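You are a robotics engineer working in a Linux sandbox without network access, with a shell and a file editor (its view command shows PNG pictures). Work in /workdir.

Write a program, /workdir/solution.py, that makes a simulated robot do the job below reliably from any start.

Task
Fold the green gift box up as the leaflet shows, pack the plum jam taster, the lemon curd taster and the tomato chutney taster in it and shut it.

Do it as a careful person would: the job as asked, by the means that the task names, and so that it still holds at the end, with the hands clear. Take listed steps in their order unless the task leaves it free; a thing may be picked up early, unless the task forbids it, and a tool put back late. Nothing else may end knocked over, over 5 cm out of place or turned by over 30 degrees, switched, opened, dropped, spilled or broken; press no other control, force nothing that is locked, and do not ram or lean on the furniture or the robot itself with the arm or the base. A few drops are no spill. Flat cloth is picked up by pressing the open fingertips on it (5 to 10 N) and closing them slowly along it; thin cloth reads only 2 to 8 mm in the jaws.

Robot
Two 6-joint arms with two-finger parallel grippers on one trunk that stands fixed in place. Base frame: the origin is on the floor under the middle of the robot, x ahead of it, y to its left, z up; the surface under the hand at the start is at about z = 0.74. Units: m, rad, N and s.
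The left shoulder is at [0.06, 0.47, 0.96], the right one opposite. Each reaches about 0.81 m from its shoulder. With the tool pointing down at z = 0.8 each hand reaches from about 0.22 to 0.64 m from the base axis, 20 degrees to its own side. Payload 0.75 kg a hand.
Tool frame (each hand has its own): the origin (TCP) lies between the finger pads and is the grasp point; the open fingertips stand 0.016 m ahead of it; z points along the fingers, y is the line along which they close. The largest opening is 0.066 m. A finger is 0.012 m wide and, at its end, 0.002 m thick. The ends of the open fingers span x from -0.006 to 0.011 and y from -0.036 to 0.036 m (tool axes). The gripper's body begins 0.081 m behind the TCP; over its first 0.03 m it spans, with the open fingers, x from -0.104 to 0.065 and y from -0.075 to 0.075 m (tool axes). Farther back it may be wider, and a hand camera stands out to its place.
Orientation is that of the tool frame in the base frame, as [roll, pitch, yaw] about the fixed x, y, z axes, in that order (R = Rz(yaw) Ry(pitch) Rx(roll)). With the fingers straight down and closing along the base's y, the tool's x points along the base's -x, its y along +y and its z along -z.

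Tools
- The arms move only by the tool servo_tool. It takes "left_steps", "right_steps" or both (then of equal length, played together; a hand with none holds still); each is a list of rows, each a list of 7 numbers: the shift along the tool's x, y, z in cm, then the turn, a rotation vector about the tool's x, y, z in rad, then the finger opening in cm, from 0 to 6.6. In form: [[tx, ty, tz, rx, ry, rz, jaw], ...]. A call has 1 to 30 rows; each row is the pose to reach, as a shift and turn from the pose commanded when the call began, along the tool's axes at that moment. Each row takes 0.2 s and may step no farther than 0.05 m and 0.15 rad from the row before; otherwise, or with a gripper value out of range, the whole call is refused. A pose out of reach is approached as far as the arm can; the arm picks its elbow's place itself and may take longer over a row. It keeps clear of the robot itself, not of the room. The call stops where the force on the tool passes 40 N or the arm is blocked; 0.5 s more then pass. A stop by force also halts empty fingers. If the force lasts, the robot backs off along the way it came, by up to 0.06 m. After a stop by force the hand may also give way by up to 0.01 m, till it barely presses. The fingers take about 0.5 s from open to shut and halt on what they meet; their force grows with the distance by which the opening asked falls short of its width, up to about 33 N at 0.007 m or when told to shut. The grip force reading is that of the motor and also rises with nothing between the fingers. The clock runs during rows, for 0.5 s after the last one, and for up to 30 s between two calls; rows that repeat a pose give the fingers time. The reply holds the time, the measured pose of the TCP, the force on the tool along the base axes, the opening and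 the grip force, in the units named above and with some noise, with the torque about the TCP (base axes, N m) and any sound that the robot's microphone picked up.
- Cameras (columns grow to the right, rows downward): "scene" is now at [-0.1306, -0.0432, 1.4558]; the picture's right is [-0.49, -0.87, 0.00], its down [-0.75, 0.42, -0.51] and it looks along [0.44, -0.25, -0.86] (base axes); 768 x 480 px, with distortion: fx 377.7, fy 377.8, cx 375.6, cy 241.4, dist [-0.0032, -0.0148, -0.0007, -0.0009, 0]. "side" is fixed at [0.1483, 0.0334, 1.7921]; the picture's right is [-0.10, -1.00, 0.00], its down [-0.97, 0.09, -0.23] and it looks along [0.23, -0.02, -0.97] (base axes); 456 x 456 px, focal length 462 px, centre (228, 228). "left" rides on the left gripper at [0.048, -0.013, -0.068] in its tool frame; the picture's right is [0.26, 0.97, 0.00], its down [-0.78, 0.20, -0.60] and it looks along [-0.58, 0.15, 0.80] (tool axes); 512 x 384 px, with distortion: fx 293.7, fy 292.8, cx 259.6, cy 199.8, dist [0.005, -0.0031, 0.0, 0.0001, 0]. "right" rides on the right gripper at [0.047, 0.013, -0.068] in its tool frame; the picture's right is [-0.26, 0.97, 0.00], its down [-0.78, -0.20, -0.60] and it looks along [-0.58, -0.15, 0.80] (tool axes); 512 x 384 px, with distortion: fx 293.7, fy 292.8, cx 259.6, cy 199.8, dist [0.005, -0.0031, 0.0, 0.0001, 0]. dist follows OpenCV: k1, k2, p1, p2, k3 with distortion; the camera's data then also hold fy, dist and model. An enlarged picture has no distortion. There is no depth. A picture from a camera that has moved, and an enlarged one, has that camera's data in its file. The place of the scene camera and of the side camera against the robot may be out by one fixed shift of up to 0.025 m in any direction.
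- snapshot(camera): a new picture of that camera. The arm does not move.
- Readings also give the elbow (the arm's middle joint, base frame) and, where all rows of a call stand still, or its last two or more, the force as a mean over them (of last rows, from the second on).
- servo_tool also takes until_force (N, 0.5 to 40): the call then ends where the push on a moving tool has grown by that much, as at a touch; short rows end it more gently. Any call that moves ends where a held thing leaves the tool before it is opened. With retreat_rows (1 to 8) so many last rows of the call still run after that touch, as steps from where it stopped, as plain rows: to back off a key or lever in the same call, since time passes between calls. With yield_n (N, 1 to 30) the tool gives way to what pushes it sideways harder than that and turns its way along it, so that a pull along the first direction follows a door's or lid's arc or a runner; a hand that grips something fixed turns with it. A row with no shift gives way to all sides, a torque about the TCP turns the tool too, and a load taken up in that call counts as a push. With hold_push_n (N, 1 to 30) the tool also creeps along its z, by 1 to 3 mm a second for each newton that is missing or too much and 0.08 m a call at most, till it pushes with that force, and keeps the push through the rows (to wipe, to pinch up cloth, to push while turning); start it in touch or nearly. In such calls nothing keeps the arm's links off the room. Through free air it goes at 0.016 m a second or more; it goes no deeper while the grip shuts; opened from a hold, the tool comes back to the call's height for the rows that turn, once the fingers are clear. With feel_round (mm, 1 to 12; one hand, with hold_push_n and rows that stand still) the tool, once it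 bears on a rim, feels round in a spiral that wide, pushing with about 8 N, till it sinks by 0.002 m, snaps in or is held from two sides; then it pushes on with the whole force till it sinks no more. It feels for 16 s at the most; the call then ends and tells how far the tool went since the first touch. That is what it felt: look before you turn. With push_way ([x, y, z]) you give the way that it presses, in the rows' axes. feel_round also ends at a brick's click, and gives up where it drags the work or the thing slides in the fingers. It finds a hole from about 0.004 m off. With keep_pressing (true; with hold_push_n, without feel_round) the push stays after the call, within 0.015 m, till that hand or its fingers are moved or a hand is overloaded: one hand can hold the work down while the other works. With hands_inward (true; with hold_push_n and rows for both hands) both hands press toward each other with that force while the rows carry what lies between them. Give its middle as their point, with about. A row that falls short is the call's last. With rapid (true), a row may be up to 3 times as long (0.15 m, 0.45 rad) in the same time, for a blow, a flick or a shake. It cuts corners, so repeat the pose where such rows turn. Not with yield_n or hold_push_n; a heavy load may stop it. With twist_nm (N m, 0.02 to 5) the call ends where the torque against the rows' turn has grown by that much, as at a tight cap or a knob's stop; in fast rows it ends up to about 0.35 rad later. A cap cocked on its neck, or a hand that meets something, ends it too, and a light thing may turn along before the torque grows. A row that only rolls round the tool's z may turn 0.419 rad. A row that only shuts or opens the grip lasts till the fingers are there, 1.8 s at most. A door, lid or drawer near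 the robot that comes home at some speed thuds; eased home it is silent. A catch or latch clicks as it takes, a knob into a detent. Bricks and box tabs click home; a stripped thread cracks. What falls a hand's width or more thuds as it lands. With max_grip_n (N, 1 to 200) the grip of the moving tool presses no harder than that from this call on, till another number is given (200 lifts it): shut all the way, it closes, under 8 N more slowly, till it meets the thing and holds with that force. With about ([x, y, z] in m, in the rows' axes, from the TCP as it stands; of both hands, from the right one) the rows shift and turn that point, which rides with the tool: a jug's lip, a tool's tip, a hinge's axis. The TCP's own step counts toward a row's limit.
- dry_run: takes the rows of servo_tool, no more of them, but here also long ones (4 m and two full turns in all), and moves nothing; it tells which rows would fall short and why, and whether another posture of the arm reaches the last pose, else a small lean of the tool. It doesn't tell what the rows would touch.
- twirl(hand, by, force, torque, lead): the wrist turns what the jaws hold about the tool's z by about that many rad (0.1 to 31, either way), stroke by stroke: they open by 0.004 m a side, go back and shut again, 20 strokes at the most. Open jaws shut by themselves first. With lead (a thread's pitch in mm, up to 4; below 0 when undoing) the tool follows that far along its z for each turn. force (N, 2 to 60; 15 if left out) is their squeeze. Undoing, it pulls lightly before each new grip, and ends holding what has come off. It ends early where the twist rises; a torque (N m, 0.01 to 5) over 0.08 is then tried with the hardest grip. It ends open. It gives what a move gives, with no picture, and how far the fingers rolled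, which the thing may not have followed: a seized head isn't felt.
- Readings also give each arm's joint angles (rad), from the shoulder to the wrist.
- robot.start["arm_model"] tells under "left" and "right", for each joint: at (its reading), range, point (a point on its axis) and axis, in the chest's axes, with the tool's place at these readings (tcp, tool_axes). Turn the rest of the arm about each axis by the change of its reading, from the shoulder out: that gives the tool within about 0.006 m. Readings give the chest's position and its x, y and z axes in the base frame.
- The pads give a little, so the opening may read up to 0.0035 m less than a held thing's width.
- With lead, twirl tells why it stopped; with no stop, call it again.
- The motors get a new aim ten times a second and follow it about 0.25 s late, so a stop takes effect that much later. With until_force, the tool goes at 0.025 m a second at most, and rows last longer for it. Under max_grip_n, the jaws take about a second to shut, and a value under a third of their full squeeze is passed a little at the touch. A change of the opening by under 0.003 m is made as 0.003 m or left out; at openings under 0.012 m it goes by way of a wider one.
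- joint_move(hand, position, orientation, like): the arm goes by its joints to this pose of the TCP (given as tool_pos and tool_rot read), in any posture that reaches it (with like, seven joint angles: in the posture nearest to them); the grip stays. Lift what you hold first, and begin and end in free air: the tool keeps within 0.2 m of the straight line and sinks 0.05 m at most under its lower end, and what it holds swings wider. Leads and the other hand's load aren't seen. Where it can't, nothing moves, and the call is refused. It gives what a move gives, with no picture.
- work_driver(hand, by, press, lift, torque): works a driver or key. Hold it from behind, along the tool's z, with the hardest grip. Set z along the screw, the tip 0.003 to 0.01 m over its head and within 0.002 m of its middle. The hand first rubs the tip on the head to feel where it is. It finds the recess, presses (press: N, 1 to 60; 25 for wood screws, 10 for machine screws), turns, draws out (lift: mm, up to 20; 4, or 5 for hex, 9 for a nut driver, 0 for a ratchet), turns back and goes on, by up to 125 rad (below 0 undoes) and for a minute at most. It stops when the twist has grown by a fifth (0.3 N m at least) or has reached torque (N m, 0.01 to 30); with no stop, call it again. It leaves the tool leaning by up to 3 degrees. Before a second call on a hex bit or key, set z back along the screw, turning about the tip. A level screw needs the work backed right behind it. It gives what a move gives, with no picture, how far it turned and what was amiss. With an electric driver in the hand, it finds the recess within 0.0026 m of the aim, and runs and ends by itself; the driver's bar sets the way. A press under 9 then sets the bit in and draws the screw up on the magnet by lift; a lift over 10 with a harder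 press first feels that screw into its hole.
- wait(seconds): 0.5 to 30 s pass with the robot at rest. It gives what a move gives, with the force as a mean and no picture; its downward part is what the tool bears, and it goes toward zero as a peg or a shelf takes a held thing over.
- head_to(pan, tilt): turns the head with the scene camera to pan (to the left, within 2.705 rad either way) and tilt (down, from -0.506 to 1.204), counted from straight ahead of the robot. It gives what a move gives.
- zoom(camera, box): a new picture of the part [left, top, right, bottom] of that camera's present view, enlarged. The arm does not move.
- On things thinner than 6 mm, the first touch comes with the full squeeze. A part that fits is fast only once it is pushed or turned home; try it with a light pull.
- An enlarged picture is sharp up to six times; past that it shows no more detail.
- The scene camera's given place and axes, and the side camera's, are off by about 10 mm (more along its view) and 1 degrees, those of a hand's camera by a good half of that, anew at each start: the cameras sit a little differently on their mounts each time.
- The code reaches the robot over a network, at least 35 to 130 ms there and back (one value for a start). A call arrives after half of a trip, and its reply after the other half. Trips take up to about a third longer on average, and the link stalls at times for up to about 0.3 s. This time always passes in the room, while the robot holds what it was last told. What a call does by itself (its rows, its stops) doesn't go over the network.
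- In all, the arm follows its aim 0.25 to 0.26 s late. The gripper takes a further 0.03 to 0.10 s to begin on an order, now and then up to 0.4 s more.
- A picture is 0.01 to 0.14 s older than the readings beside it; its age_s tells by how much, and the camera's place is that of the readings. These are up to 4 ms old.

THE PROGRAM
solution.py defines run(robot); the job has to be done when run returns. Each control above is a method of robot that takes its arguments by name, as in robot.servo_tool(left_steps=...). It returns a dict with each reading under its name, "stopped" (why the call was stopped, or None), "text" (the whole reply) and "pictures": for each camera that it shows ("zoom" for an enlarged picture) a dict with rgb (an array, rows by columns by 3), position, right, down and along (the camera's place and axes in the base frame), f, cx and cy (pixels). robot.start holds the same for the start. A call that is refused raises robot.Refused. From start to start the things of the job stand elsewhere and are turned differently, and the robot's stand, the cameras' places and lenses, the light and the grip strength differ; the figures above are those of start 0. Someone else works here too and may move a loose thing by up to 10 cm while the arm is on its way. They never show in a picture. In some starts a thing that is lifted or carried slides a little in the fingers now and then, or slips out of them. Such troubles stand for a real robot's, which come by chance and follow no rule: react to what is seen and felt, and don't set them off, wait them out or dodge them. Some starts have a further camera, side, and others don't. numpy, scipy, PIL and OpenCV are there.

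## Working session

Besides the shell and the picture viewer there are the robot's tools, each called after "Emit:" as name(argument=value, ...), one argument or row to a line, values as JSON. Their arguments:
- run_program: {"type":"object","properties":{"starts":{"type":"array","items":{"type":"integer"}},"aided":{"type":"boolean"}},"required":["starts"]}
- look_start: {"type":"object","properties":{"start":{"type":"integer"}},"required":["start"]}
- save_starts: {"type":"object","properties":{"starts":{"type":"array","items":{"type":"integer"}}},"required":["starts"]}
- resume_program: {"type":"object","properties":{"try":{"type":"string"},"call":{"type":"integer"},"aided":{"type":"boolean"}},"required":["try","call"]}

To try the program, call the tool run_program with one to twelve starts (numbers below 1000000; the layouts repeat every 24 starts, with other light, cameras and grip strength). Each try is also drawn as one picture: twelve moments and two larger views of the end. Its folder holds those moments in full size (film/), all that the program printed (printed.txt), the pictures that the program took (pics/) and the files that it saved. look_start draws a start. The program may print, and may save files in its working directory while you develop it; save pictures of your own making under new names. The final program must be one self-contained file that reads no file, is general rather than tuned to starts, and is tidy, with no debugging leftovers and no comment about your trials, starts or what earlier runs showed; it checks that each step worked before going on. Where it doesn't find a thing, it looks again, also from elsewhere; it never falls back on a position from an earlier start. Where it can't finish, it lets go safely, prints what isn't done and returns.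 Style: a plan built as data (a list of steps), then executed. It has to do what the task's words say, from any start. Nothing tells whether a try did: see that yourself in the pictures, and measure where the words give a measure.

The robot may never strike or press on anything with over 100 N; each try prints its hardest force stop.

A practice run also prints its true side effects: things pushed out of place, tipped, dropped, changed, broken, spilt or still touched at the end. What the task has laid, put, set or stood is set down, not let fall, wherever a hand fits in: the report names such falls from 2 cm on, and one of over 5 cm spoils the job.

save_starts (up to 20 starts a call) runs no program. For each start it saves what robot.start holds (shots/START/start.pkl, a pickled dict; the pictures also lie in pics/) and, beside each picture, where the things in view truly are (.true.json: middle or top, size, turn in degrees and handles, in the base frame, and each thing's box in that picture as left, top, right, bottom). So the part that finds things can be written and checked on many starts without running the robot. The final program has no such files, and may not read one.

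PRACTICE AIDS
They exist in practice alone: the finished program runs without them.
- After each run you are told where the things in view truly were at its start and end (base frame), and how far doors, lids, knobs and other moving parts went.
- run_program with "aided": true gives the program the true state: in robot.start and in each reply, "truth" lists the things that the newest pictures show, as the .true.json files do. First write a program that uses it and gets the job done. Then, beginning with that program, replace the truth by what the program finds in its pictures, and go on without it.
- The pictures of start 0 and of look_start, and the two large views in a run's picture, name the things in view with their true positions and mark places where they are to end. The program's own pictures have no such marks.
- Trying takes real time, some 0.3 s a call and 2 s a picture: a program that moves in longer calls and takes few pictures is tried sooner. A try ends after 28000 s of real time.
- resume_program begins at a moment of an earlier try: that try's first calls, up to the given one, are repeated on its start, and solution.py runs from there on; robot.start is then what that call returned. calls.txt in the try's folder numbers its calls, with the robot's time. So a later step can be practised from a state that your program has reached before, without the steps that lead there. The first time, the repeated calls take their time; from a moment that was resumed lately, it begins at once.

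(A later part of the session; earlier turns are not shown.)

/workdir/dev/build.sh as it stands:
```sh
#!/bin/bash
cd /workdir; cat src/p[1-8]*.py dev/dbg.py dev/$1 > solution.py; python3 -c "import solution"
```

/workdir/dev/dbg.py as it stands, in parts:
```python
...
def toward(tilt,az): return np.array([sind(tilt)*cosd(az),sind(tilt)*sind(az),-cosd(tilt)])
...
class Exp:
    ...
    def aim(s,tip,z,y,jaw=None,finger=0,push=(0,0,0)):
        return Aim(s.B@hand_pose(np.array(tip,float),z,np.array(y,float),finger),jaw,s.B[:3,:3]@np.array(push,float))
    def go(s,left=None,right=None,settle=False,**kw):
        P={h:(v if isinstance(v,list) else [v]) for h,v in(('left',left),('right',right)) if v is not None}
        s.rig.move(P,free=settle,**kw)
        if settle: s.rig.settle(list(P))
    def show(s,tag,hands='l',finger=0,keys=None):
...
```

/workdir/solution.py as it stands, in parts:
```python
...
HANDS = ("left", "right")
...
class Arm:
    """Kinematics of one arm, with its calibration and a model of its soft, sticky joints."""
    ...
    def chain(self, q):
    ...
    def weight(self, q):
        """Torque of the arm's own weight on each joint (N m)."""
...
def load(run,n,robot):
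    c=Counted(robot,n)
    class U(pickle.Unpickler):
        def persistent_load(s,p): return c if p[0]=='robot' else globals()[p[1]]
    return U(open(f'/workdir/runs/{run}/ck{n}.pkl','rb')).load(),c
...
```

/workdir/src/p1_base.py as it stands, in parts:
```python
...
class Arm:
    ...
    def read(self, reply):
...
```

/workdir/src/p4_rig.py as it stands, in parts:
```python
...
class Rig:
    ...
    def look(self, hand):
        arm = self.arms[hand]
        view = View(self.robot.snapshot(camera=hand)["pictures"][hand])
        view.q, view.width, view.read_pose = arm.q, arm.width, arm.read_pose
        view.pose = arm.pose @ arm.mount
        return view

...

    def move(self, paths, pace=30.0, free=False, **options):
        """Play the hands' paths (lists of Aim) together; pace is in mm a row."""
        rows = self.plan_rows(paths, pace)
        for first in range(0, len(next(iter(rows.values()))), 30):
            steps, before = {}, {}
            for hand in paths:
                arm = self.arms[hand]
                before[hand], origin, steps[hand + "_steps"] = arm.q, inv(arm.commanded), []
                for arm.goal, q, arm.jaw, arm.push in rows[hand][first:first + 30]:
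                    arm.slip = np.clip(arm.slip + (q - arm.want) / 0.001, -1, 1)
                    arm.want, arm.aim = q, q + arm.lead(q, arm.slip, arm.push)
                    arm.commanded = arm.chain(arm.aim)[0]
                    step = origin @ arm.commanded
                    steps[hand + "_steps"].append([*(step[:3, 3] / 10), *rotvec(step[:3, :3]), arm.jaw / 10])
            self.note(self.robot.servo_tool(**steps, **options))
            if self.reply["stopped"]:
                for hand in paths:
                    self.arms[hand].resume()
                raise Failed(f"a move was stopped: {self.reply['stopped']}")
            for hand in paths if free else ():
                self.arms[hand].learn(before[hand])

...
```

View /workdir/pics/a.png

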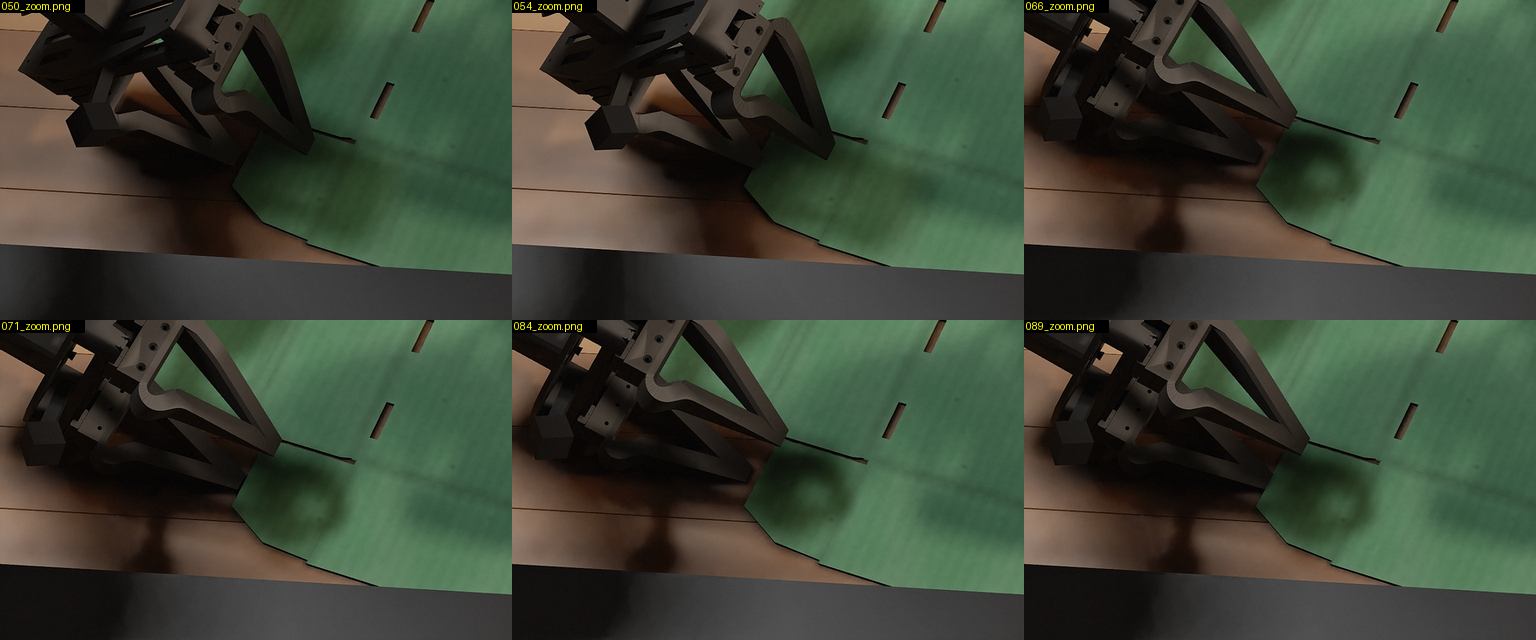

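```bash
cd /workdir/dev; cat > t9.py <<'EOF'
import sys; sys.path.insert(0,'/workdir')
from solution import *
D=pickle.load(open('../runs/009_start0/log.pkl','rb'))
for h in HANDS:
    a=Arm(h,D['start']); X=[];Y=[]
    for L in D['log']:
        if L['h']!=h: continue
        T,ax,pt=a.chain(L['q']); tau=-(np.cross(ax,T[:3,3]-pt)@L['F']/1000+ax@L['M'])
        X.append((L['aim']-L['q']+np.array([0,2.7,3.1,0,0,0])*1e-3*a.weight(L['q']))*1000); Y.append(tau)
    X=np.array(X);Y=np.array(Y)
    for j in range(6):
        k=np.polyfit(X[:,j],Y[:,j],1); print(h,j,'k',round(k[0]*1000),'off',round(k[1],2),'range',np.round([X[:,j].min(),X[:,j].max()]),'sd',round(np.std(np.polyval(k,X[:,j])-Y[:,j]),2))
EOF
python3 t9.py
```

```text
left 0 k 50 off -0.03 range [ 1. 21.] sd 0.27
left 1 k 86 off 0.13 range [-12.  15.] sd 0.47
left 2 k 161 off -0.23 range [-12.   5.] sd 0.5
left 3 k 21 off 0.15 range [-11.  18.] sd 0.19
left 4 k 84 off -0.22 range [-4.  9.] sd 0.32
left 5 k 4 off -0.04 range [-14.  17.] sd 0.07
right 0 k -173 off 0.77 range [2. 5.] sd 0.3
right 1 k 114 off -0.22 range [-16.  33.] sd 1.41
right 2 k 131 off 0.69 range [-12.   7.] sd 0.92
right 3 k 5 off -0.01 range [-8. 16.] sd 0.1
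right 4 k 48 off -0.04 range [-11.  10.] sd 0.25
right 5 k -2 off -0.0 range [-13.  10.] sd 0.05
```

```bash
cd /workdir/dev; sed -i 's/^STIFFNESS = .*/STIFFNESS = np.array([50.0, 265.0, 227.0, 20.0, 45.0, 10.0])/' ../src/p1_base.py
python3 - <<'EOF'
s=open('/workdir/src/p4_rig.py').read()
s=s.replace("def move(self, paths, pace=30.0, free=False, **options):","def move(self, paths, pace=30.0, free=False, ease=0.001, **options):")
s=s.replace("(q - arm.want) / 0.001, -1, 1)","(q - arm.want) / ease, -1, 1)")
open('/workdir/src/p4_rig.py','w').write(s)
EOF
cat > e6.py <<'EOF'
def run(robot):
    d,robot=load('010_start0',32,robot)
    zr=toward(25,90)
    for f in((0,0,-10),(0,0,-20),(8,0,-20),(-8,0,-20),(0,8,-20),(0,-8,-20),(0,0,-20)):
        a=d.aim((15,-45,4),zr,(1,0,0),50,push=f); d.go(right=[a,a,a,a]); d.show(f'pin{f}','r')
    for tilt,F in((40,8),):
        zl=toward(tilt,-90)
        L=lambda v,z,f=0,fz=0,u=-85: d.aim((u,v,z),zl,(0,1,0),66,33,push=(0,-f,fz))
        sh=lambda t: d.show(t,'l',33,['lfe','fw'])
        d.go(left=[L(150,50),L(150,10)],settle=True)
        d.go(left=L(146,3),settle=True); sh(f'above {tilt}')
        d.go(left=L(146,0,0,-3),pace=1); sh('down')
        d.go(left=L(141,0,F,-3),pace=1,ease=0.01); sh('in')
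        for z in(2,4,6,8,10,12,14,17,20,25):
            d.go(left=L(141-z*z/100,z,F),pace=0.7,ease=0.01); sh(f'up')
        d.look((-85,135,5),40)
EOF
./build.sh e6.py
```

```text
(no output)
```

Emit:
resume_program(
  try="010_start0",
  call=32,
  aided=true,
)

```text
start 0: the program crashed; ended at 59 s after 4 calls; force stops 0; side effects: gift is still touched; picture: runs/011_start0/film.png
truly, at the start (base frame, m): green gift box middle [0.322, 0.047, 0.741], turned -105.0 degrees; plum jam taster middle [0.404, -0.336, 0.764], turned 13.0 degrees; green gift box inside top [0.326, 0.046, 0.743], turned -105.0 degrees; lemon curd taster middle [0.39, -0.274, 0.764], turned 13.0 degrees; tomato chutney taster middle [0.376, -0.213, 0.764], turned 13.0 degrees; green gift box back wall middle [0.408, 0.024, 0.741], turned to -0.0 degrees (shut 90.0, open 0.0); green gift box right back ear middle [0.377, -0.087, 0.741], turned to 0.0 degrees (shut 90.0, open 0.0); green gift box right outer wall middle [0.29, -0.075, 0.741], turned to -0.0 degrees (shut 90.0, open 0.0); taster tray middle [0.39, -0.274, 0.746], turned 13.0 degrees; green gift box right wall top middle [0.281, -0.11, 0.741], turned to 0.0 degrees (shut 90.0, open 0.0); green gift box front wall middle [0.236, 0.069, 0.741], turned to 0.0 degrees (shut 90.0, open 0.0); green gift box lid middle [0.493, 0.002, 0.741], turned to -0.0 degrees (shut 90.0, open 0.0); green gift box right front ear middle [0.208, -0.042, 0.741], turned to -0.0 degrees (shut 90.0, open 0.0); green gift box right lid wing middle [0.466, -0.1, 0.741], turned to 0.0 degrees (shut 90.0, open 0.0); green gift box right inner wall middle [0.272, -0.144, 0.741], turned to 0.0 degrees (shut 90.0, open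 0.0); green gift box left back ear middle [0.436, 0.136, 0.741], turned to 0.0 degrees (shut 90.0, open 0.0)
truly, at the end (base frame, m): green gift box middle [0.326, 0.044, 0.741], turned -105.0 degrees; plum jam taster middle [0.404, -0.336, 0.764], turned 13.0 degrees; green gift box inside top [0.329, 0.043, 0.743], turned -105.0 degrees; lemon curd taster middle [0.39, -0.275, 0.764], turned 13.0 degrees; tomato chutney taster middle [0.376, -0.213, 0.764], turned 13.0 degrees; green gift box right outer wall middle [0.293, -0.078, 0.741], turned to 0.0 degrees (shut 90.0, open 0.0); green gift box back wall middle [0.412, 0.021, 0.741], turned to 0.0 degrees (shut 90.0, open 0.0); green gift box right back ear middle [0.381, -0.089, 0.742], turned to 0.0 degrees (shut 90.0, open 0.0); green gift box right wall top middle [0.284, -0.112, 0.742], turned to -0.0 degrees (shut 90.0, open 0.0); green gift box front wall middle [0.24, 0.067, 0.742], turned to 0.0 degrees (shut 90.0, open 0.0); green gift box right front ear middle [0.211, -0.044, 0.742], turned to 0.0 degrees (shut 90.0, open 0.0); green gift box right inner wall middle [0.275, -0.146, 0.742], turned to 0.0 degrees (shut 90.0, open 0.0); green gift box right lid wing middle [0.469, -0.104, 0.742], turned to 0.0 degrees (shut 90.0, open 0.0); green gift box lid middle [0.496, -0.001, 0.741], turned to -0.0 degrees (shut 90.0, open 0.0); green gift box left outer wall middle [0.358, 0.166, 0.742], turned to 0.0 degrees (shut 90.0, open 0.0); green gift box left back ear middle [0.44, 0.133, 0.742], turned to 0.0 degrees (shut 90.0, open 0.0)
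truly, parts that move: green gift box back wall turns from 90 (shut) to 0 (open) degrees: -0 at the start, -0 to -0 on the way, 0 at the end; green gift box right back ear turns from 90 (shut) to 0 (open) degrees: 0 at the start, 0 to 0 on the way, 0 at the end; green gift box right outer wall turns from 90 (shut) to 0 (open) degrees: -0 at the start, -0 to -0 on the way, 0 at the end; green gift box right wall top turns from 90 (shut) to 0 (open) degrees: 0 at the start, 0 to 0 on the way, -0 at the end; green gift box front wall turns from 90 (shut) to 0 (open) degrees: 0 at the start, 0 to 0 on the way, 0 at the end; green gift box lid turns from 90 (shut) to 0 (open) degrees: -0 at the start, -0 to -0 on the way, -0 at the end; green gift box right front ear turns from 90 (shut) to 0 (open) degrees: -0 at the start, -0 to -0 on the way, 0 at the end; green gift box right lid wing turns from 90 (shut) to 0 (open) degrees: 0 at the start, 0 to 0 on the way, 0 at the end
pin(0, 0, -10) r goal[ 15 -45   4] at[ 12.5 -44.9   4.3] F[ 0  2 11] | box [ 2 -1  1] 0 0 
pin(0, 0, -20) r goal[ 15 -45   4] at[ 12.6 -45.    4.3] F[ 1  6 15] | box [ 2 -1  1] 0 0 
pin(8, 0, -20) r goal[ 15 -45   4] at[ 18.  -47.4   4.2] F[-10   0  22] | box [ 5 -3  1] 0 0 
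Traceback (most recent call last):
  File "solution.py", line 667, in run
    a=d.aim((15,-45,4),zr,(1,0,0),50,push=f); d.go(right=[a,a,a,a]); d.show(f'pin{f}','r')
                                              ~~~~^^^^^^^^^^^^^^^^^
  File "solution.py", line 627, in go
    s.rig.move(P,free=settle,**kw)
    ~~~~~~~~~~^^^^^^^^^^^^^^^^^^^^
  File "solution.py", line 555, in move
    self.note(self.robot.servo_tool(**steps, **options))
              ~~~~~~~~~~~~~~~~~~~~~^^^^^^^^^^^^^^^^^^^^
  File "solution.py", line 647, in f
    return v(**kw)
Refused: row 1 steps farther than a row can; nothing moved
```

```bash
cd /workdir && ls -la . src dev runs | head -100 && cat src/p1_base.py
```

```text
.:
total 64
drwxr-xr-x  8 agent agent  4096 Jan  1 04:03 .
drwxr-xr-x 22 root  root   4096 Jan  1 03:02 ..
drwxr-xr-x  2 agent agent  4096 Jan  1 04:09 dev
drwxr-xr-x  2 agent agent  4096 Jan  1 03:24 pics
drwxr-xr-x 12 agent agent  4096 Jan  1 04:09 runs
drwxr-xr-x 26 agent agent  4096 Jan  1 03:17 shots
-rw-r--r--  1 agent agent 30410 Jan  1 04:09 solution.py
drwxr-xr-x  2 agent agent  4096 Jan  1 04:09 src
drwxr-xr-x  3 agent agent  4096 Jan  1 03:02 start0

dev:
total 1496
drwxr-xr-x 2 agent agent   4096 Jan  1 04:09 .
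drwxr-xr-x 8 agent agent   4096 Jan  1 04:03 ..
-rw-r--r-- 1 agent agent 710760 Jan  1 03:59 008_start0.pkl
-rw-r--r-- 1 agent agent 710976 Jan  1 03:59 008_start23.pkl
-rwxr-xr-x 1 agent agent    106 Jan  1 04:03 build.sh
-rw-r--r-- 1 agent agent   4304 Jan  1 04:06 dbg.py
-rw-r--r-- 1 agent agent    980 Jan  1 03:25 e1.py
-rw-r--r-- 1 agent agent   1114 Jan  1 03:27 e2.py
-rw-r--r-- 1 agent agent   1565 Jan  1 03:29 e3.py
-rw-r--r-- 1 agent agent    967 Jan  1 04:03 e4.py
-rw-r--r-- 1 agent agent    883 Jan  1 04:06 e5.py
-rw-r--r-- 1 agent agent    824 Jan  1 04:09 e6.py
-rw-r--r-- 1 agent agent   1188 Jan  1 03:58 kin0.py
-rw-r--r-- 1 agent agent   4148 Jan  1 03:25 lib0.py
-rw-r--r-- 1 agent agent    775 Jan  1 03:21 mont.py
-rw-r--r-- 1 agent agent    574 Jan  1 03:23 t1.py
-rw-r--r-- 1 agent agent   1178 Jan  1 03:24 t2.py
-rw-r--r-- 1 agent agent    980 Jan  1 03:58 t3.py
-rw-r--r-- 1 agent agent   1512 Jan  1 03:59 t4.py
-rw-r--r-- 1 agent agent   2029 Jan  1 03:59 t5.py
-rw-r--r-- 1 agent agent   1174 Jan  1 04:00 t6.py
-rw-r--r-- 1 agent agent   1072 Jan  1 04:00 t7.py
-rw-r--r-- 1 agent agent   3393 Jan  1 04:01 t8.py
-rw-r--r-- 1 agent agent    659 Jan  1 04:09 t9.py
-rw-r--r-- 1 agent agent   1693 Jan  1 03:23 util.py
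-rw-r--r-- 1 agent agent   3446 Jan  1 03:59 vis0.py

runs:
total 48
drwxr-xr-x 12 agent agent 4096 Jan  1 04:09 .
drwxr-xr-x  8 agent agent 4096 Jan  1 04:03 ..
drwxr-xr-x  4 agent agent 4096 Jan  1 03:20 003_start17
drwxr-xr-x  4 agent agent 4096 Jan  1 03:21 004_start17
drwxr-xr-x  4 agent agent 4096 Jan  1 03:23 005_start17
drwxr-xr-x  4 agent agent 4096 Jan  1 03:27 006_start2
drwxr-xr-x  4 agent agent 4096 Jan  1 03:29 007_start2
drwxr-xr-x  4 agent agent 4096 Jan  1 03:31 008_start0
drwxr-xr-x  4 agent agent 4096 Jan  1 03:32 008_start23
drwxr-xr-x  4 agent agent 4096 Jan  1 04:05 009_start0
drwxr-xr-x  4 agent agent 4096 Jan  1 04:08 010_start0
drwxr-xr-x  3 agent agent 4096 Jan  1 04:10 011_start0

src:
total 40
drwxr-xr-x 2 agent agent 4096 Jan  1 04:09 .
drwxr-xr-x 8 agent agent 4096 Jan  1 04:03 ..
-rw-r--r-- 1 agent agent 7443 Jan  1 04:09 p1_base.py
-rw-r--r-- 1 agent agent 5590 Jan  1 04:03 p2_vision.py
-rw-r--r-- 1 agent agent 5855 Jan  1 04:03 p3_box.py
-rw-r--r-- 1 agent agent 6394 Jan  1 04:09 p4_rig.py
import itertools

import cv2
import numpy as np
from scipy.ndimage import map_coordinates
from scipy.optimize import least_squares
from scipy.spatial.transform import Rotation

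inv = np.linalg.inv
norm = np.linalg.norm
HANDS = ("left", "right")
TABLE = 740.0


class Failed(Exception):
    """A step could not be done."""


# ---------------------------------------------------------------- geometry (mm)

def sind(a):
    return np.sin(np.radians(a))


def cosd(a):
    return np.cos(np.radians(a))


def unit(v):
    v = np.asarray(v, float)
    return v / norm(v)


def spin(vector):
    """Rotation matrix of a rotation vector."""
    return cv2.Rodrigues(np.asarray(vector, float))[0]


def rotvec(R):
    return Rotation.from_matrix(R).as_rotvec()


def pose(R=np.eye(3), p=(0, 0, 0)):
    T = np.eye(4)
    T[:3, :3], T[:3, 3] = R, p
    return T


def twist(x):
    return pose(spin(x[3:]), x[:3])


def flat_pose(x, y, yaw):
    """Pose on the table; yaw in degrees."""
    return pose(spin([0, 0, np.radians(yaw)]), (x, y, TABLE))


def yaw_of(T):
    return np.degrees(np.arctan2(T[1, 0], T[0, 0]))


def hinged(point, axis, degrees):
    """The motion that turns about a line."""
    R = spin(np.asarray(axis, float) * np.radians(degrees))
    return pose(R, point - R @ point)


def carry(T, points):
    return np.asarray(points, float) @ T[:3, :3].T + T[:3, 3]


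def blend(A, B, t):
    return pose(A[:3, :3] @ spin(t * rotvec(A[:3, :3].T @ B[:3, :3])), (1 - t) * A[:3, 3] + t * B[:3, 3])


def apart(A, B):
    return norm(A[:3, 3] - B[:3, 3]), norm(rotvec(A[:3, :3].T @ B[:3, :3]))


def solve_robust(residual, start, prior, scale, rounds=3):
    """Gauss-Newton with Cauchy weights; prior is the spread of each unknown about zero."""
    x = np.array(start, float)
    for _ in range(rounds):
        r = residual(x)
        J = np.array([(residual(x + e * prior * 1e-3) - r) / 1e-3 for e in np.eye(len(x))]).T
        w = 1 / (1 + (r / scale) ** 2) / scale ** 2
        H = J.T @ (J * w[:, None]) + np.eye(len(x))
        x -= prior * np.linalg.solve(H, J.T @ (w * r) + x / prior)
    return x, prior * np.sqrt(np.diag(inv(H)))


# ---------------------------------------------------------------- the arms

TIP = np.array([3.3, 0.0, 16.0])
JOINTS = [0, 1, 3, 4, 5, 6]
STIFFNESS = np.array([50.0, 265.0, 227.0, 20.0, 45.0, 10.0])


class Arm:
    """Kinematics of one arm, with its calibration and a model of its soft, sticky joints."""

    def __init__(self, name, start):
        model = start["arm_model"][name]
        chest = np.array(start["chest position"])
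        self.name = name
        self.zero = np.array(model["at"])[JOINTS]
        self.limits = np.array(model["range"])[JOINTS]
        self.points = 1000 * (np.array(model["point"])[JOINTS] + chest)
        self.axes = np.array([unit(a) for a in np.array(model["axis"])[JOINTS]])
        self.home = pose(spin(rotvec(np.array(model["tool_axes"]).T)), 1000 * (model["tcp"] + chest))
        self.offset = np.zeros(6)
        self.droop = np.zeros(6)
        self.mount = np.eye(4)
        self.learnt = np.zeros((2, 6))
        self.read(start)
        self.jaw = self.width
        self.resume()

    def chain(self, q):
        T, axes, points = np.eye(4), [], []
        for axis, point, angle in zip(self.axes, self.points, q - self.zero):
            axes.append(T[:3, :3] @ axis)
            points.append(T[:3, :3] @ point + T[:3, 3])
            R = spin(axis * angle)
            T = T @ pose(R, point - R @ point)
        return T @ self.home, np.array(axes), np.array(points)

    def weight(self, q):
        """Torque of the arm's own weight on each joint (N m)."""
        T, axes, p = self.chain(q)
        centres = np.array([p[0], 0.3 * p[1] + 0.7 * p[2], (p[2] + p[3]) / 2, (p[3] + p[4]) / 2,
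                            (p[4] + p[5]) / 2, carry(T, (-14, 0, -100))])
        force = 9.81e-3 * np.array([0, 0.79, 0.32, 0.41, 0.115, 0.7])
        lever = np.cumsum((centres * force[:, None])[::-1], 0)[::-1] - p * np.cumsum(force[::-1])[::-1, None]
        return lever[:, 0] * axes[:, 1] - lever[:, 1] * axes[:, 0]

    def inverse(self, T, q):
        """Joint angles near q that give the nominal pose T, or None."""
        q = np.array(q, float)
        for _ in range(60):
            F, axes, points = self.chain(q)
            error = np.r_[(T[:3, 3] - F[:3, 3]) / 300, rotvec(T[:3, :3] @ F[:3, :3].T)]
            if np.abs(error).max() < 2e-5:
                return q
            J = np.vstack([np.cross(axes, F[:3, 3] - points).T / 300, axes.T])
            step = np.linalg.solve(J.T @ J + 1e-5 * np.eye(6), J.T @ error)
            q += step * min(1, 0.3 / np.abs(step).max())
        return None

    def bend(self, q):
        return self.offset + self.droop * self.weight(q)

    def true_pose(self, q):
        return self.chain(q + self.bend(q))[0]

    def reach(self, T, near):
        """Joint readings at which the tool truly is at T, or None."""
        q = self.inverse(T, near + self.offset)
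        if q is None:
            return None
        q = q - self.bend(q - self.offset)
        inside = np.all(q > self.limits[:, 0] + 0.04) and np.all(q < self.limits[:, 1] - 0.04)
        return q if inside else None

    def read(self, reply):
        key = self.name + "_"
        self.read_pose = pose(Rotation.from_euler("xyz", reply[key + "tool_rot"]).as_matrix(),
                              1000 * np.array(reply[key + "tool_pos"]))
        self.q = np.array(reply[key + "joint angles"])[JOINTS]
        F, axes, points = self.chain(self.q)
        J = np.vstack([np.cross(axes, F[:3, 3] - points).T / 0.3, axes.T / 1e-3, np.eye(6) / 5e-4])
        error = np.r_[(self.read_pose[:3, 3] - F[:3, 3]) / 0.3,
                      rotvec(self.read_pose[:3, :3] @ F[:3, :3].T) / 1e-3, np.zeros(6)]
        self.q = self.q + np.linalg.lstsq(J, error, rcond=None)[0]
        self.pose = self.true_pose(self.q)
        self.width = 1000 * reply[key + "width"]
        self.force = np.array(reply.get(key + "mean force", reply[key + "force"]))

    def resume(self, commanded=None):
        """Take the present place as the one that is wanted."""
        self.commanded = self.read_pose if commanded is None else commanded
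        self.want, self.goal = self.q.copy(), self.pose
        self.slip, self.push = np.zeros(6), np.zeros(3)
        self.aim = self.inverse(self.commanded, self.q)

    def lead(self, q, slip, push):
        """How far the joints' aims must lie beyond q to get there and to press with push (N)."""
        T, axes, points = self.chain(q)
        pressing = np.cross(axes, carry(T, TIP) - points) @ push / 1000
        weight = self.weight(q)
        sag = -np.array([0, 2.7, 3.1, 8, 8, 0]) * 1e-3 * weight
        load = np.abs(weight - pressing)
        friction = 1e-3 * (np.array([4.5, 1.0, 1.0, 3.0, 2.0, 4.5]) + np.array([1.5, 1.6, 2.3, 3, 3, 0]) * load)
        learnt = self.learnt[0] * (1 - slip) / 2 + self.learnt[1] * (1 + slip) / 2
        return sag + friction * slip + learnt + pressing / STIFFNESS

    def learn(self, before):
        """Refine the friction model from a move through free air."""
        moved = (np.abs(self.slip) > 0.95) & ((self.q - before) * self.slip > -1e-3)
        for j in np.flatnonzero(moved):
            side = int(self.slip[j] > 0)
            self.learnt[side, j] = np.clip(self.learnt[side, j] + 0.7 * (self.want[j] - self.q[j]), -0.012, 0.012)
```

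```bash
cd /workdir && cat src/p2_vision.py src/p3_box.py
```

```text
# ---------------------------------------------------------------- pictures

class View:
    """A picture with its camera; given is the camera's pose as the robot tells it."""

    def __init__(self, picture):
        self.rgb = picture["rgb"]
        axes = np.c_[picture["right"], picture["down"], picture["along"]]
        self.given = pose(spin(rotvec(axes)), 1000 * np.array(picture["position"]))
        self.pose = self.given
        self.focal = np.array([picture["f"], picture.get("fy", picture["f"])])
        self.centre = np.array([picture["cx"], picture["cy"]])
        self.dist = picture.get("dist")
        smooth = cv2.GaussianBlur(self.rgb.astype(np.float32), (0, 0), 0.8)
        self.smooth = smooth
        self.green = (smooth[..., 1] - smooth[..., 0]) / (smooth.sum(-1) + 40)
        self.bright = smooth.max(-1)

    def pixels(self, points):
        """Where points, given in the camera's axes, show."""
        xy = points[..., :2] / np.maximum(points[..., 2:], 1.0)
        if self.dist is not None:
            k1, k2, p1, p2, _ = self.dist
            x, y = xy[..., 0], xy[..., 1]
            r2 = np.minimum(x * x + y * y, 2)
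            gain = 1 + k1 * r2 + k2 * r2 * r2
            xy = np.stack([x * gain + 2 * p1 * x * y + p2 * (r2 + 2 * x * x),
                           y * gain + p1 * (r2 + 2 * y * y) + 2 * p2 * x * y], -1)
        return self.centre + self.focal * xy

    def project(self, points):
        return self.pixels(carry(inv(self.pose), points))

    def on_level(self, pixels, z):
        """The points at height z that show at these pixels."""
        xy = (np.asarray(pixels, float) - self.centre) / self.focal
        for _ in range(3):
            xy = xy + (pixels - self.pixels(np.insert(xy, 2, 1, -1))) / self.focal
        rays = np.insert(xy, 2, 1, -1) @ self.pose[:3, :3].T
        return self.pose[:3, 3] + rays * (z - self.pose[2, 3]) / rays[..., 2:]

    def normals(self, points, along, outward):
        """Pixels of edge points (camera axes) and the edges' outward normals in the picture."""
        at = self.pixels(points)
        tangent = self.pixels(points + 0.1 * along) - at
        normal = np.c_[tangent[:, 1], -tangent[:, 0]] / (norm(tangent, axis=1)[:, None] + 1e-9)
        side = np.sum(normal * (self.pixels(points + 0.1 * outward) - at), 1)
        return at, normal * np.where(side < 0, -1, 1)[:, None]


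def find_edges(channel, at, normal, reach, rate):
    """Search along each normal for the step that rate() likes best; gives its pixel and its score."""
    steps = np.arange(-reach - 3, reach + 3.1, 0.5)
    line = at[:, None] + steps[None, :, None] * normal[:, None]
    profile = map_coordinates(channel, [line[..., 1], line[..., 0]], order=1, cval=np.nan)
    inside, outside = profile[:, :-12], profile[:, 12:]
    score = np.nan_to_num(rate(inside, outside, profile[:, 8:-4] - profile[:, 4:-8]))
    score = score * np.exp(-0.5 * (steps[6:-6] / reach) ** 2)
    rows, best = np.arange(len(at)), score.argmax(1)
    window = profile[rows[:, None], best[:, None] + np.arange(13)]
    share = (window - window[:, -1:]) / (window[:, :1] - window[:, -1:] + 1e-9)
    shift = np.nan_to_num(steps[best] - 0.25 + 0.5 * np.clip(share, 0, 1).sum(1))
    return at + shift[:, None] * normal, score[rows, best]


def card_to_wood(inside, outside, step):
    return -step / 0.02 * ((inside > 0.03) & (outside < -0.045))


def finger_to_light(inside, outside, step):
    return step / (inside + outside + 10) / 0.08 * ((inside < 60) & (outside > 1.5 * inside + 15))


def finger_edges(width):
    """Points on the fingertips' outline as a hand's camera sees it, with directions along and outward."""
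    points, along, outward = [], [], []
    for side in (1, -1):
        outer = np.array([8.15, side * (width / 2 + 2.15), 16])
        inner = np.array([8.15, side * width / 2, 16])
        back = np.array([-1.6, side * width / 2, 16])
        for a, b, out, n in ((outer, outer + 34 * np.array([0.21, side * 0.42, -1]), (1, 0, 0.3), 14),
                             (inner, back, (0, -side, 0.3), 8),
                             (back, back + 34 * np.array([-0.35, side * 0.09, -1]), (-1, -side, 0), 14)):
            for t in np.linspace(0.12, 0.88, n):
                points.append(a + t * (b - a))
                along.append(unit(b - a))
                outward.append(out)
    return np.array(points), np.array(along), np.array(outward, float)


def fit_mount(views):
    """The true pose of a hand's camera in its tool frame, from the outline of its own fingers."""
    nominal = inv(inv(views[0].read_pose) @ views[0].given)
    models = [finger_edges(view.width) for view in views]
    prior, x = np.array([3.5, 3.5, 7, 0.007, 0.007, 0.007]), np.zeros(6)
    for reach in (45, 30, 20, 10, 6, 4, 3):
        M, seen = twist(x) @ nominal, []
        for view, (points, along, outward) in zip(views, models):
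            at, normal = view.normals(carry(M, points), along @ M[:3, :3].T, outward @ M[:3, :3].T)
            found, score = find_edges(view.bright, at, normal, reach, finger_to_light)
            seen.append((view, points[score > 1], found[score > 1], normal[score > 1]))

        def residual(x):
            M = twist(x) @ nominal
            return np.concatenate([np.sum((v.pixels(carry(M, p)) - f) * n, 1) for v, p, f, n in seen])

        x, _ = solve_robust(residual, x, prior, max(0.7, reach / 4), 2)
    if np.sum(np.abs(residual(x)) < 0.7) < 30 * len(views):
        raise Failed("the fingers do not show clearly in the hand's camera")
    return inv(twist(x) @ nominal)


# ---------------------------------------------------------------- the box

CARD = 3.0
LEFT, RIGHT = 1, -1


class Panel:
    """A piece of the blank, in the flat blank's frame: u toward the lid, v to the left, z up."""

    def __init__(self, parent, point, axis, outline):
        self.parent, self.axis = parent, np.array(axis, float)
        self.point = np.array([*point, CARD / 2])
        outline = np.array(outline, float)
        after = np.roll(outline, -1, 0)
        area = np.sum(outline[:, 0] * after[:, 1] - outline[:, 1] * after[:, 0])
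        self.outline = outline if area > 0 else outline[::-1]


def both_sides(half):
    return half + [(u, -v) for u, v in half[::-1]]


def make_panels():
    panels = {
        "floor": Panel(None, (0, 0), (0, 0, 0), both_sides([(-56.5, 93.2), (56.5, 93.2)])),
        "front": Panel("floor", (-56.5, 0), (0, 1, 0), both_sides(
            [(-110.7, 2.5), (-113.5, 7.2), (-120.5, 10), (-120.5, 90), (-56.5, 90)])),
        "back": Panel("floor", (56.5, 0), (0, -1, 0), both_sides([(56.5, 90), (121.6, 90)])),
        "lid": Panel("back", (121.6, 0), (0, -1, 0), both_sides([(121.6, 82.2), (230.7, 82.2)])),
        "flap": Panel("lid", (230.7, 0), (0, -1, 0), both_sides(
            [(230.7, 77), (267.7, 77), (276, 75.3), (283.3, 70.6), (288, 63.4), (289.7, 55)])),
    }
    for side, name in ((LEFT, "left "), (RIGHT, "right ")):
        def add(key, parent, v, outline):
            panels[name + key] = Panel(parent, (0, side * v), (side, 0, 0), [(a, side * b) for a, b in outline])

        add("front ear", "front", 90, [(-118.5, 90), (-116.5, 117), (-102, 141.5), (-63.5, 141.5), (-60, 138), (-60, 90)])
        add("back ear", "back", 90, [(119.5, 90), (117.5, 117), (103, 141.5), (63.5, 141.5), (60, 138), (60, 90)])
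        add("outer", "floor", 93.2, [(-57.5, 93.2), (-57.5, 158.3), (57.5, 158.3), (57.5, 93.2)])
        add("top", name + "outer", 158.3, [(-53.5, 158.3), (-53.5, 165.1), (53.5, 165.1), (53.5, 158.3)])
        add("inner", name + "top", 165.1, [(-53.5, 165.1), (-51.3, 226.7), (51.3, 226.7), (53.5, 165.1)])
        add("wing", "lid", 82.2, [(124, 82.2), (125, 90), (129, 100), (136, 110), (146, 120), (159, 130),
                                  (170, 137.5), (204.5, 137.5), (224.5, 82.2)])
    return panels


PANELS = make_panels()


def within(outline, points):
    """Which points lie in a polygon."""
    a, b = outline, np.roll(outline, -1, 0)
    u, v = points[:, :1], points[:, 1:2]
    crossed = ((a[:, 1] > v) != (b[:, 1] > v)) & (
        u < a[:, 0] + (v - a[:, 1]) * (b[:, 0] - a[:, 0]) / (b[:, 1] - a[:, 1] + 1e-12))
    return crossed.sum(1) % 2 == 1


def rim_points(panel, step=4.0):
    """Points round a panel with the rim's direction and outward normal."""
    points, along = [], []
    for a, b in zip(panel.outline, np.roll(panel.outline, -1, 0)):
        count = int(round(norm(b - a) / step))
        for t in (np.arange(count) + 0.5) / max(count, 1):
            points.append([*(a + t * (b - a)), CARD])
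            along.append([*unit(b - a), 0])
    along = np.array(along)
    return np.array(points), along, np.cross(along, (0, 0, 1))


def blank_rim():
    """The part of the flat blank's rim that has bare table beside it."""
    points, along, outward = (np.vstack(part) for part in zip(*map(rim_points, PANELS.values())))
    covered = np.any([within(panel.outline, points + d * outward) for panel in PANELS.values() for d in (1, 4, 8)], 0)
    tabs = (np.abs(points[:, 1]) > 226) & (np.abs(np.abs(points[:, 0]) - 29) < 14)
    keep = ~covered & ~tabs
    return points[keep], along[keep], outward[keep]


BLANK_RIM = blank_rim()


def fit_blank(view, T, reaches=(40, 30, 20, 12, 8, 5, 3, 3)):
    """Refine T, the flat blank's pose in the camera's axes; also gives the rim points that were found."""
    points, along, outward = BLANK_RIM
    depth = norm(T[:3, 3])
    x, prior = np.zeros(6), np.array([15, 15, 15, 0.04, 0.04, 0.04])
    for reach in reaches:
        M = twist(x) @ T
        in_camera = carry(M, points)
        at, normal = view.normals(in_camera, along @ M[:3, :3].T, outward @ M[:3, :3].T)
        found, score = find_edges(view.green, at, normal, reach, card_to_wood)
        good = (score > 1) & (in_camera[:, 2] > 0.1 * depth)
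        seen = points[good], found[good], normal[good]

        def residual(x):
            return np.sum((view.pixels(carry(twist(x) @ T, seen[0])) - seen[1]) * seen[2], 1)

        x, _ = solve_robust(residual, x, prior, max(0.7, reach / 3))
    close = np.abs(residual(x)) < 1.2
    return twist(x) @ T, tuple(part[close] for part in seen)


def calibrate(arms, views, guess):
    """Fit the arms' joint errors and the blank's place to the hands' pictures of the flat blank."""
    spread = np.r_[[0.015] * 6, 1e-6, 0.0007, 0.002, 0.006, 0.006, 0.01]
    prior = np.r_[8, 8, 1.0, 0.02, np.tile(spread, len(arms))]
    for arm in arms:
        for view in views[arm.name]:
            view.load = arm.weight(view.q)

    def unpack(x):
        return guess @ twist([x[0], x[1], x[2], 0, 0, x[3]]), x[4:].reshape(-1, 2, 6)

    def residual(x):
        blank, errors = unpack(x)
        parts = []
        for arm, (offset, droop) in zip(arms, errors):
            for view in views[arm.name]:
                camera = arm.chain(view.q + offset + droop * view.load)[0] @ arm.mount
                points, found, normal = view.rim
                parts.append(np.sum((view.pixels(carry(inv(camera) @ blank, points)) - found) * normal, 1) / 6)
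        return np.concatenate(parts)

    x = np.zeros(len(prior))
    for scale in (3, 1, 0.5):
        x, _ = solve_robust(residual, x, prior, scale)
    blank, errors = unpack(x)
    for arm, (offset, droop) in zip(arms, errors):
        arm.offset, arm.droop = offset, droop
    return blank, 6 * np.median(np.abs(residual(x)))
```

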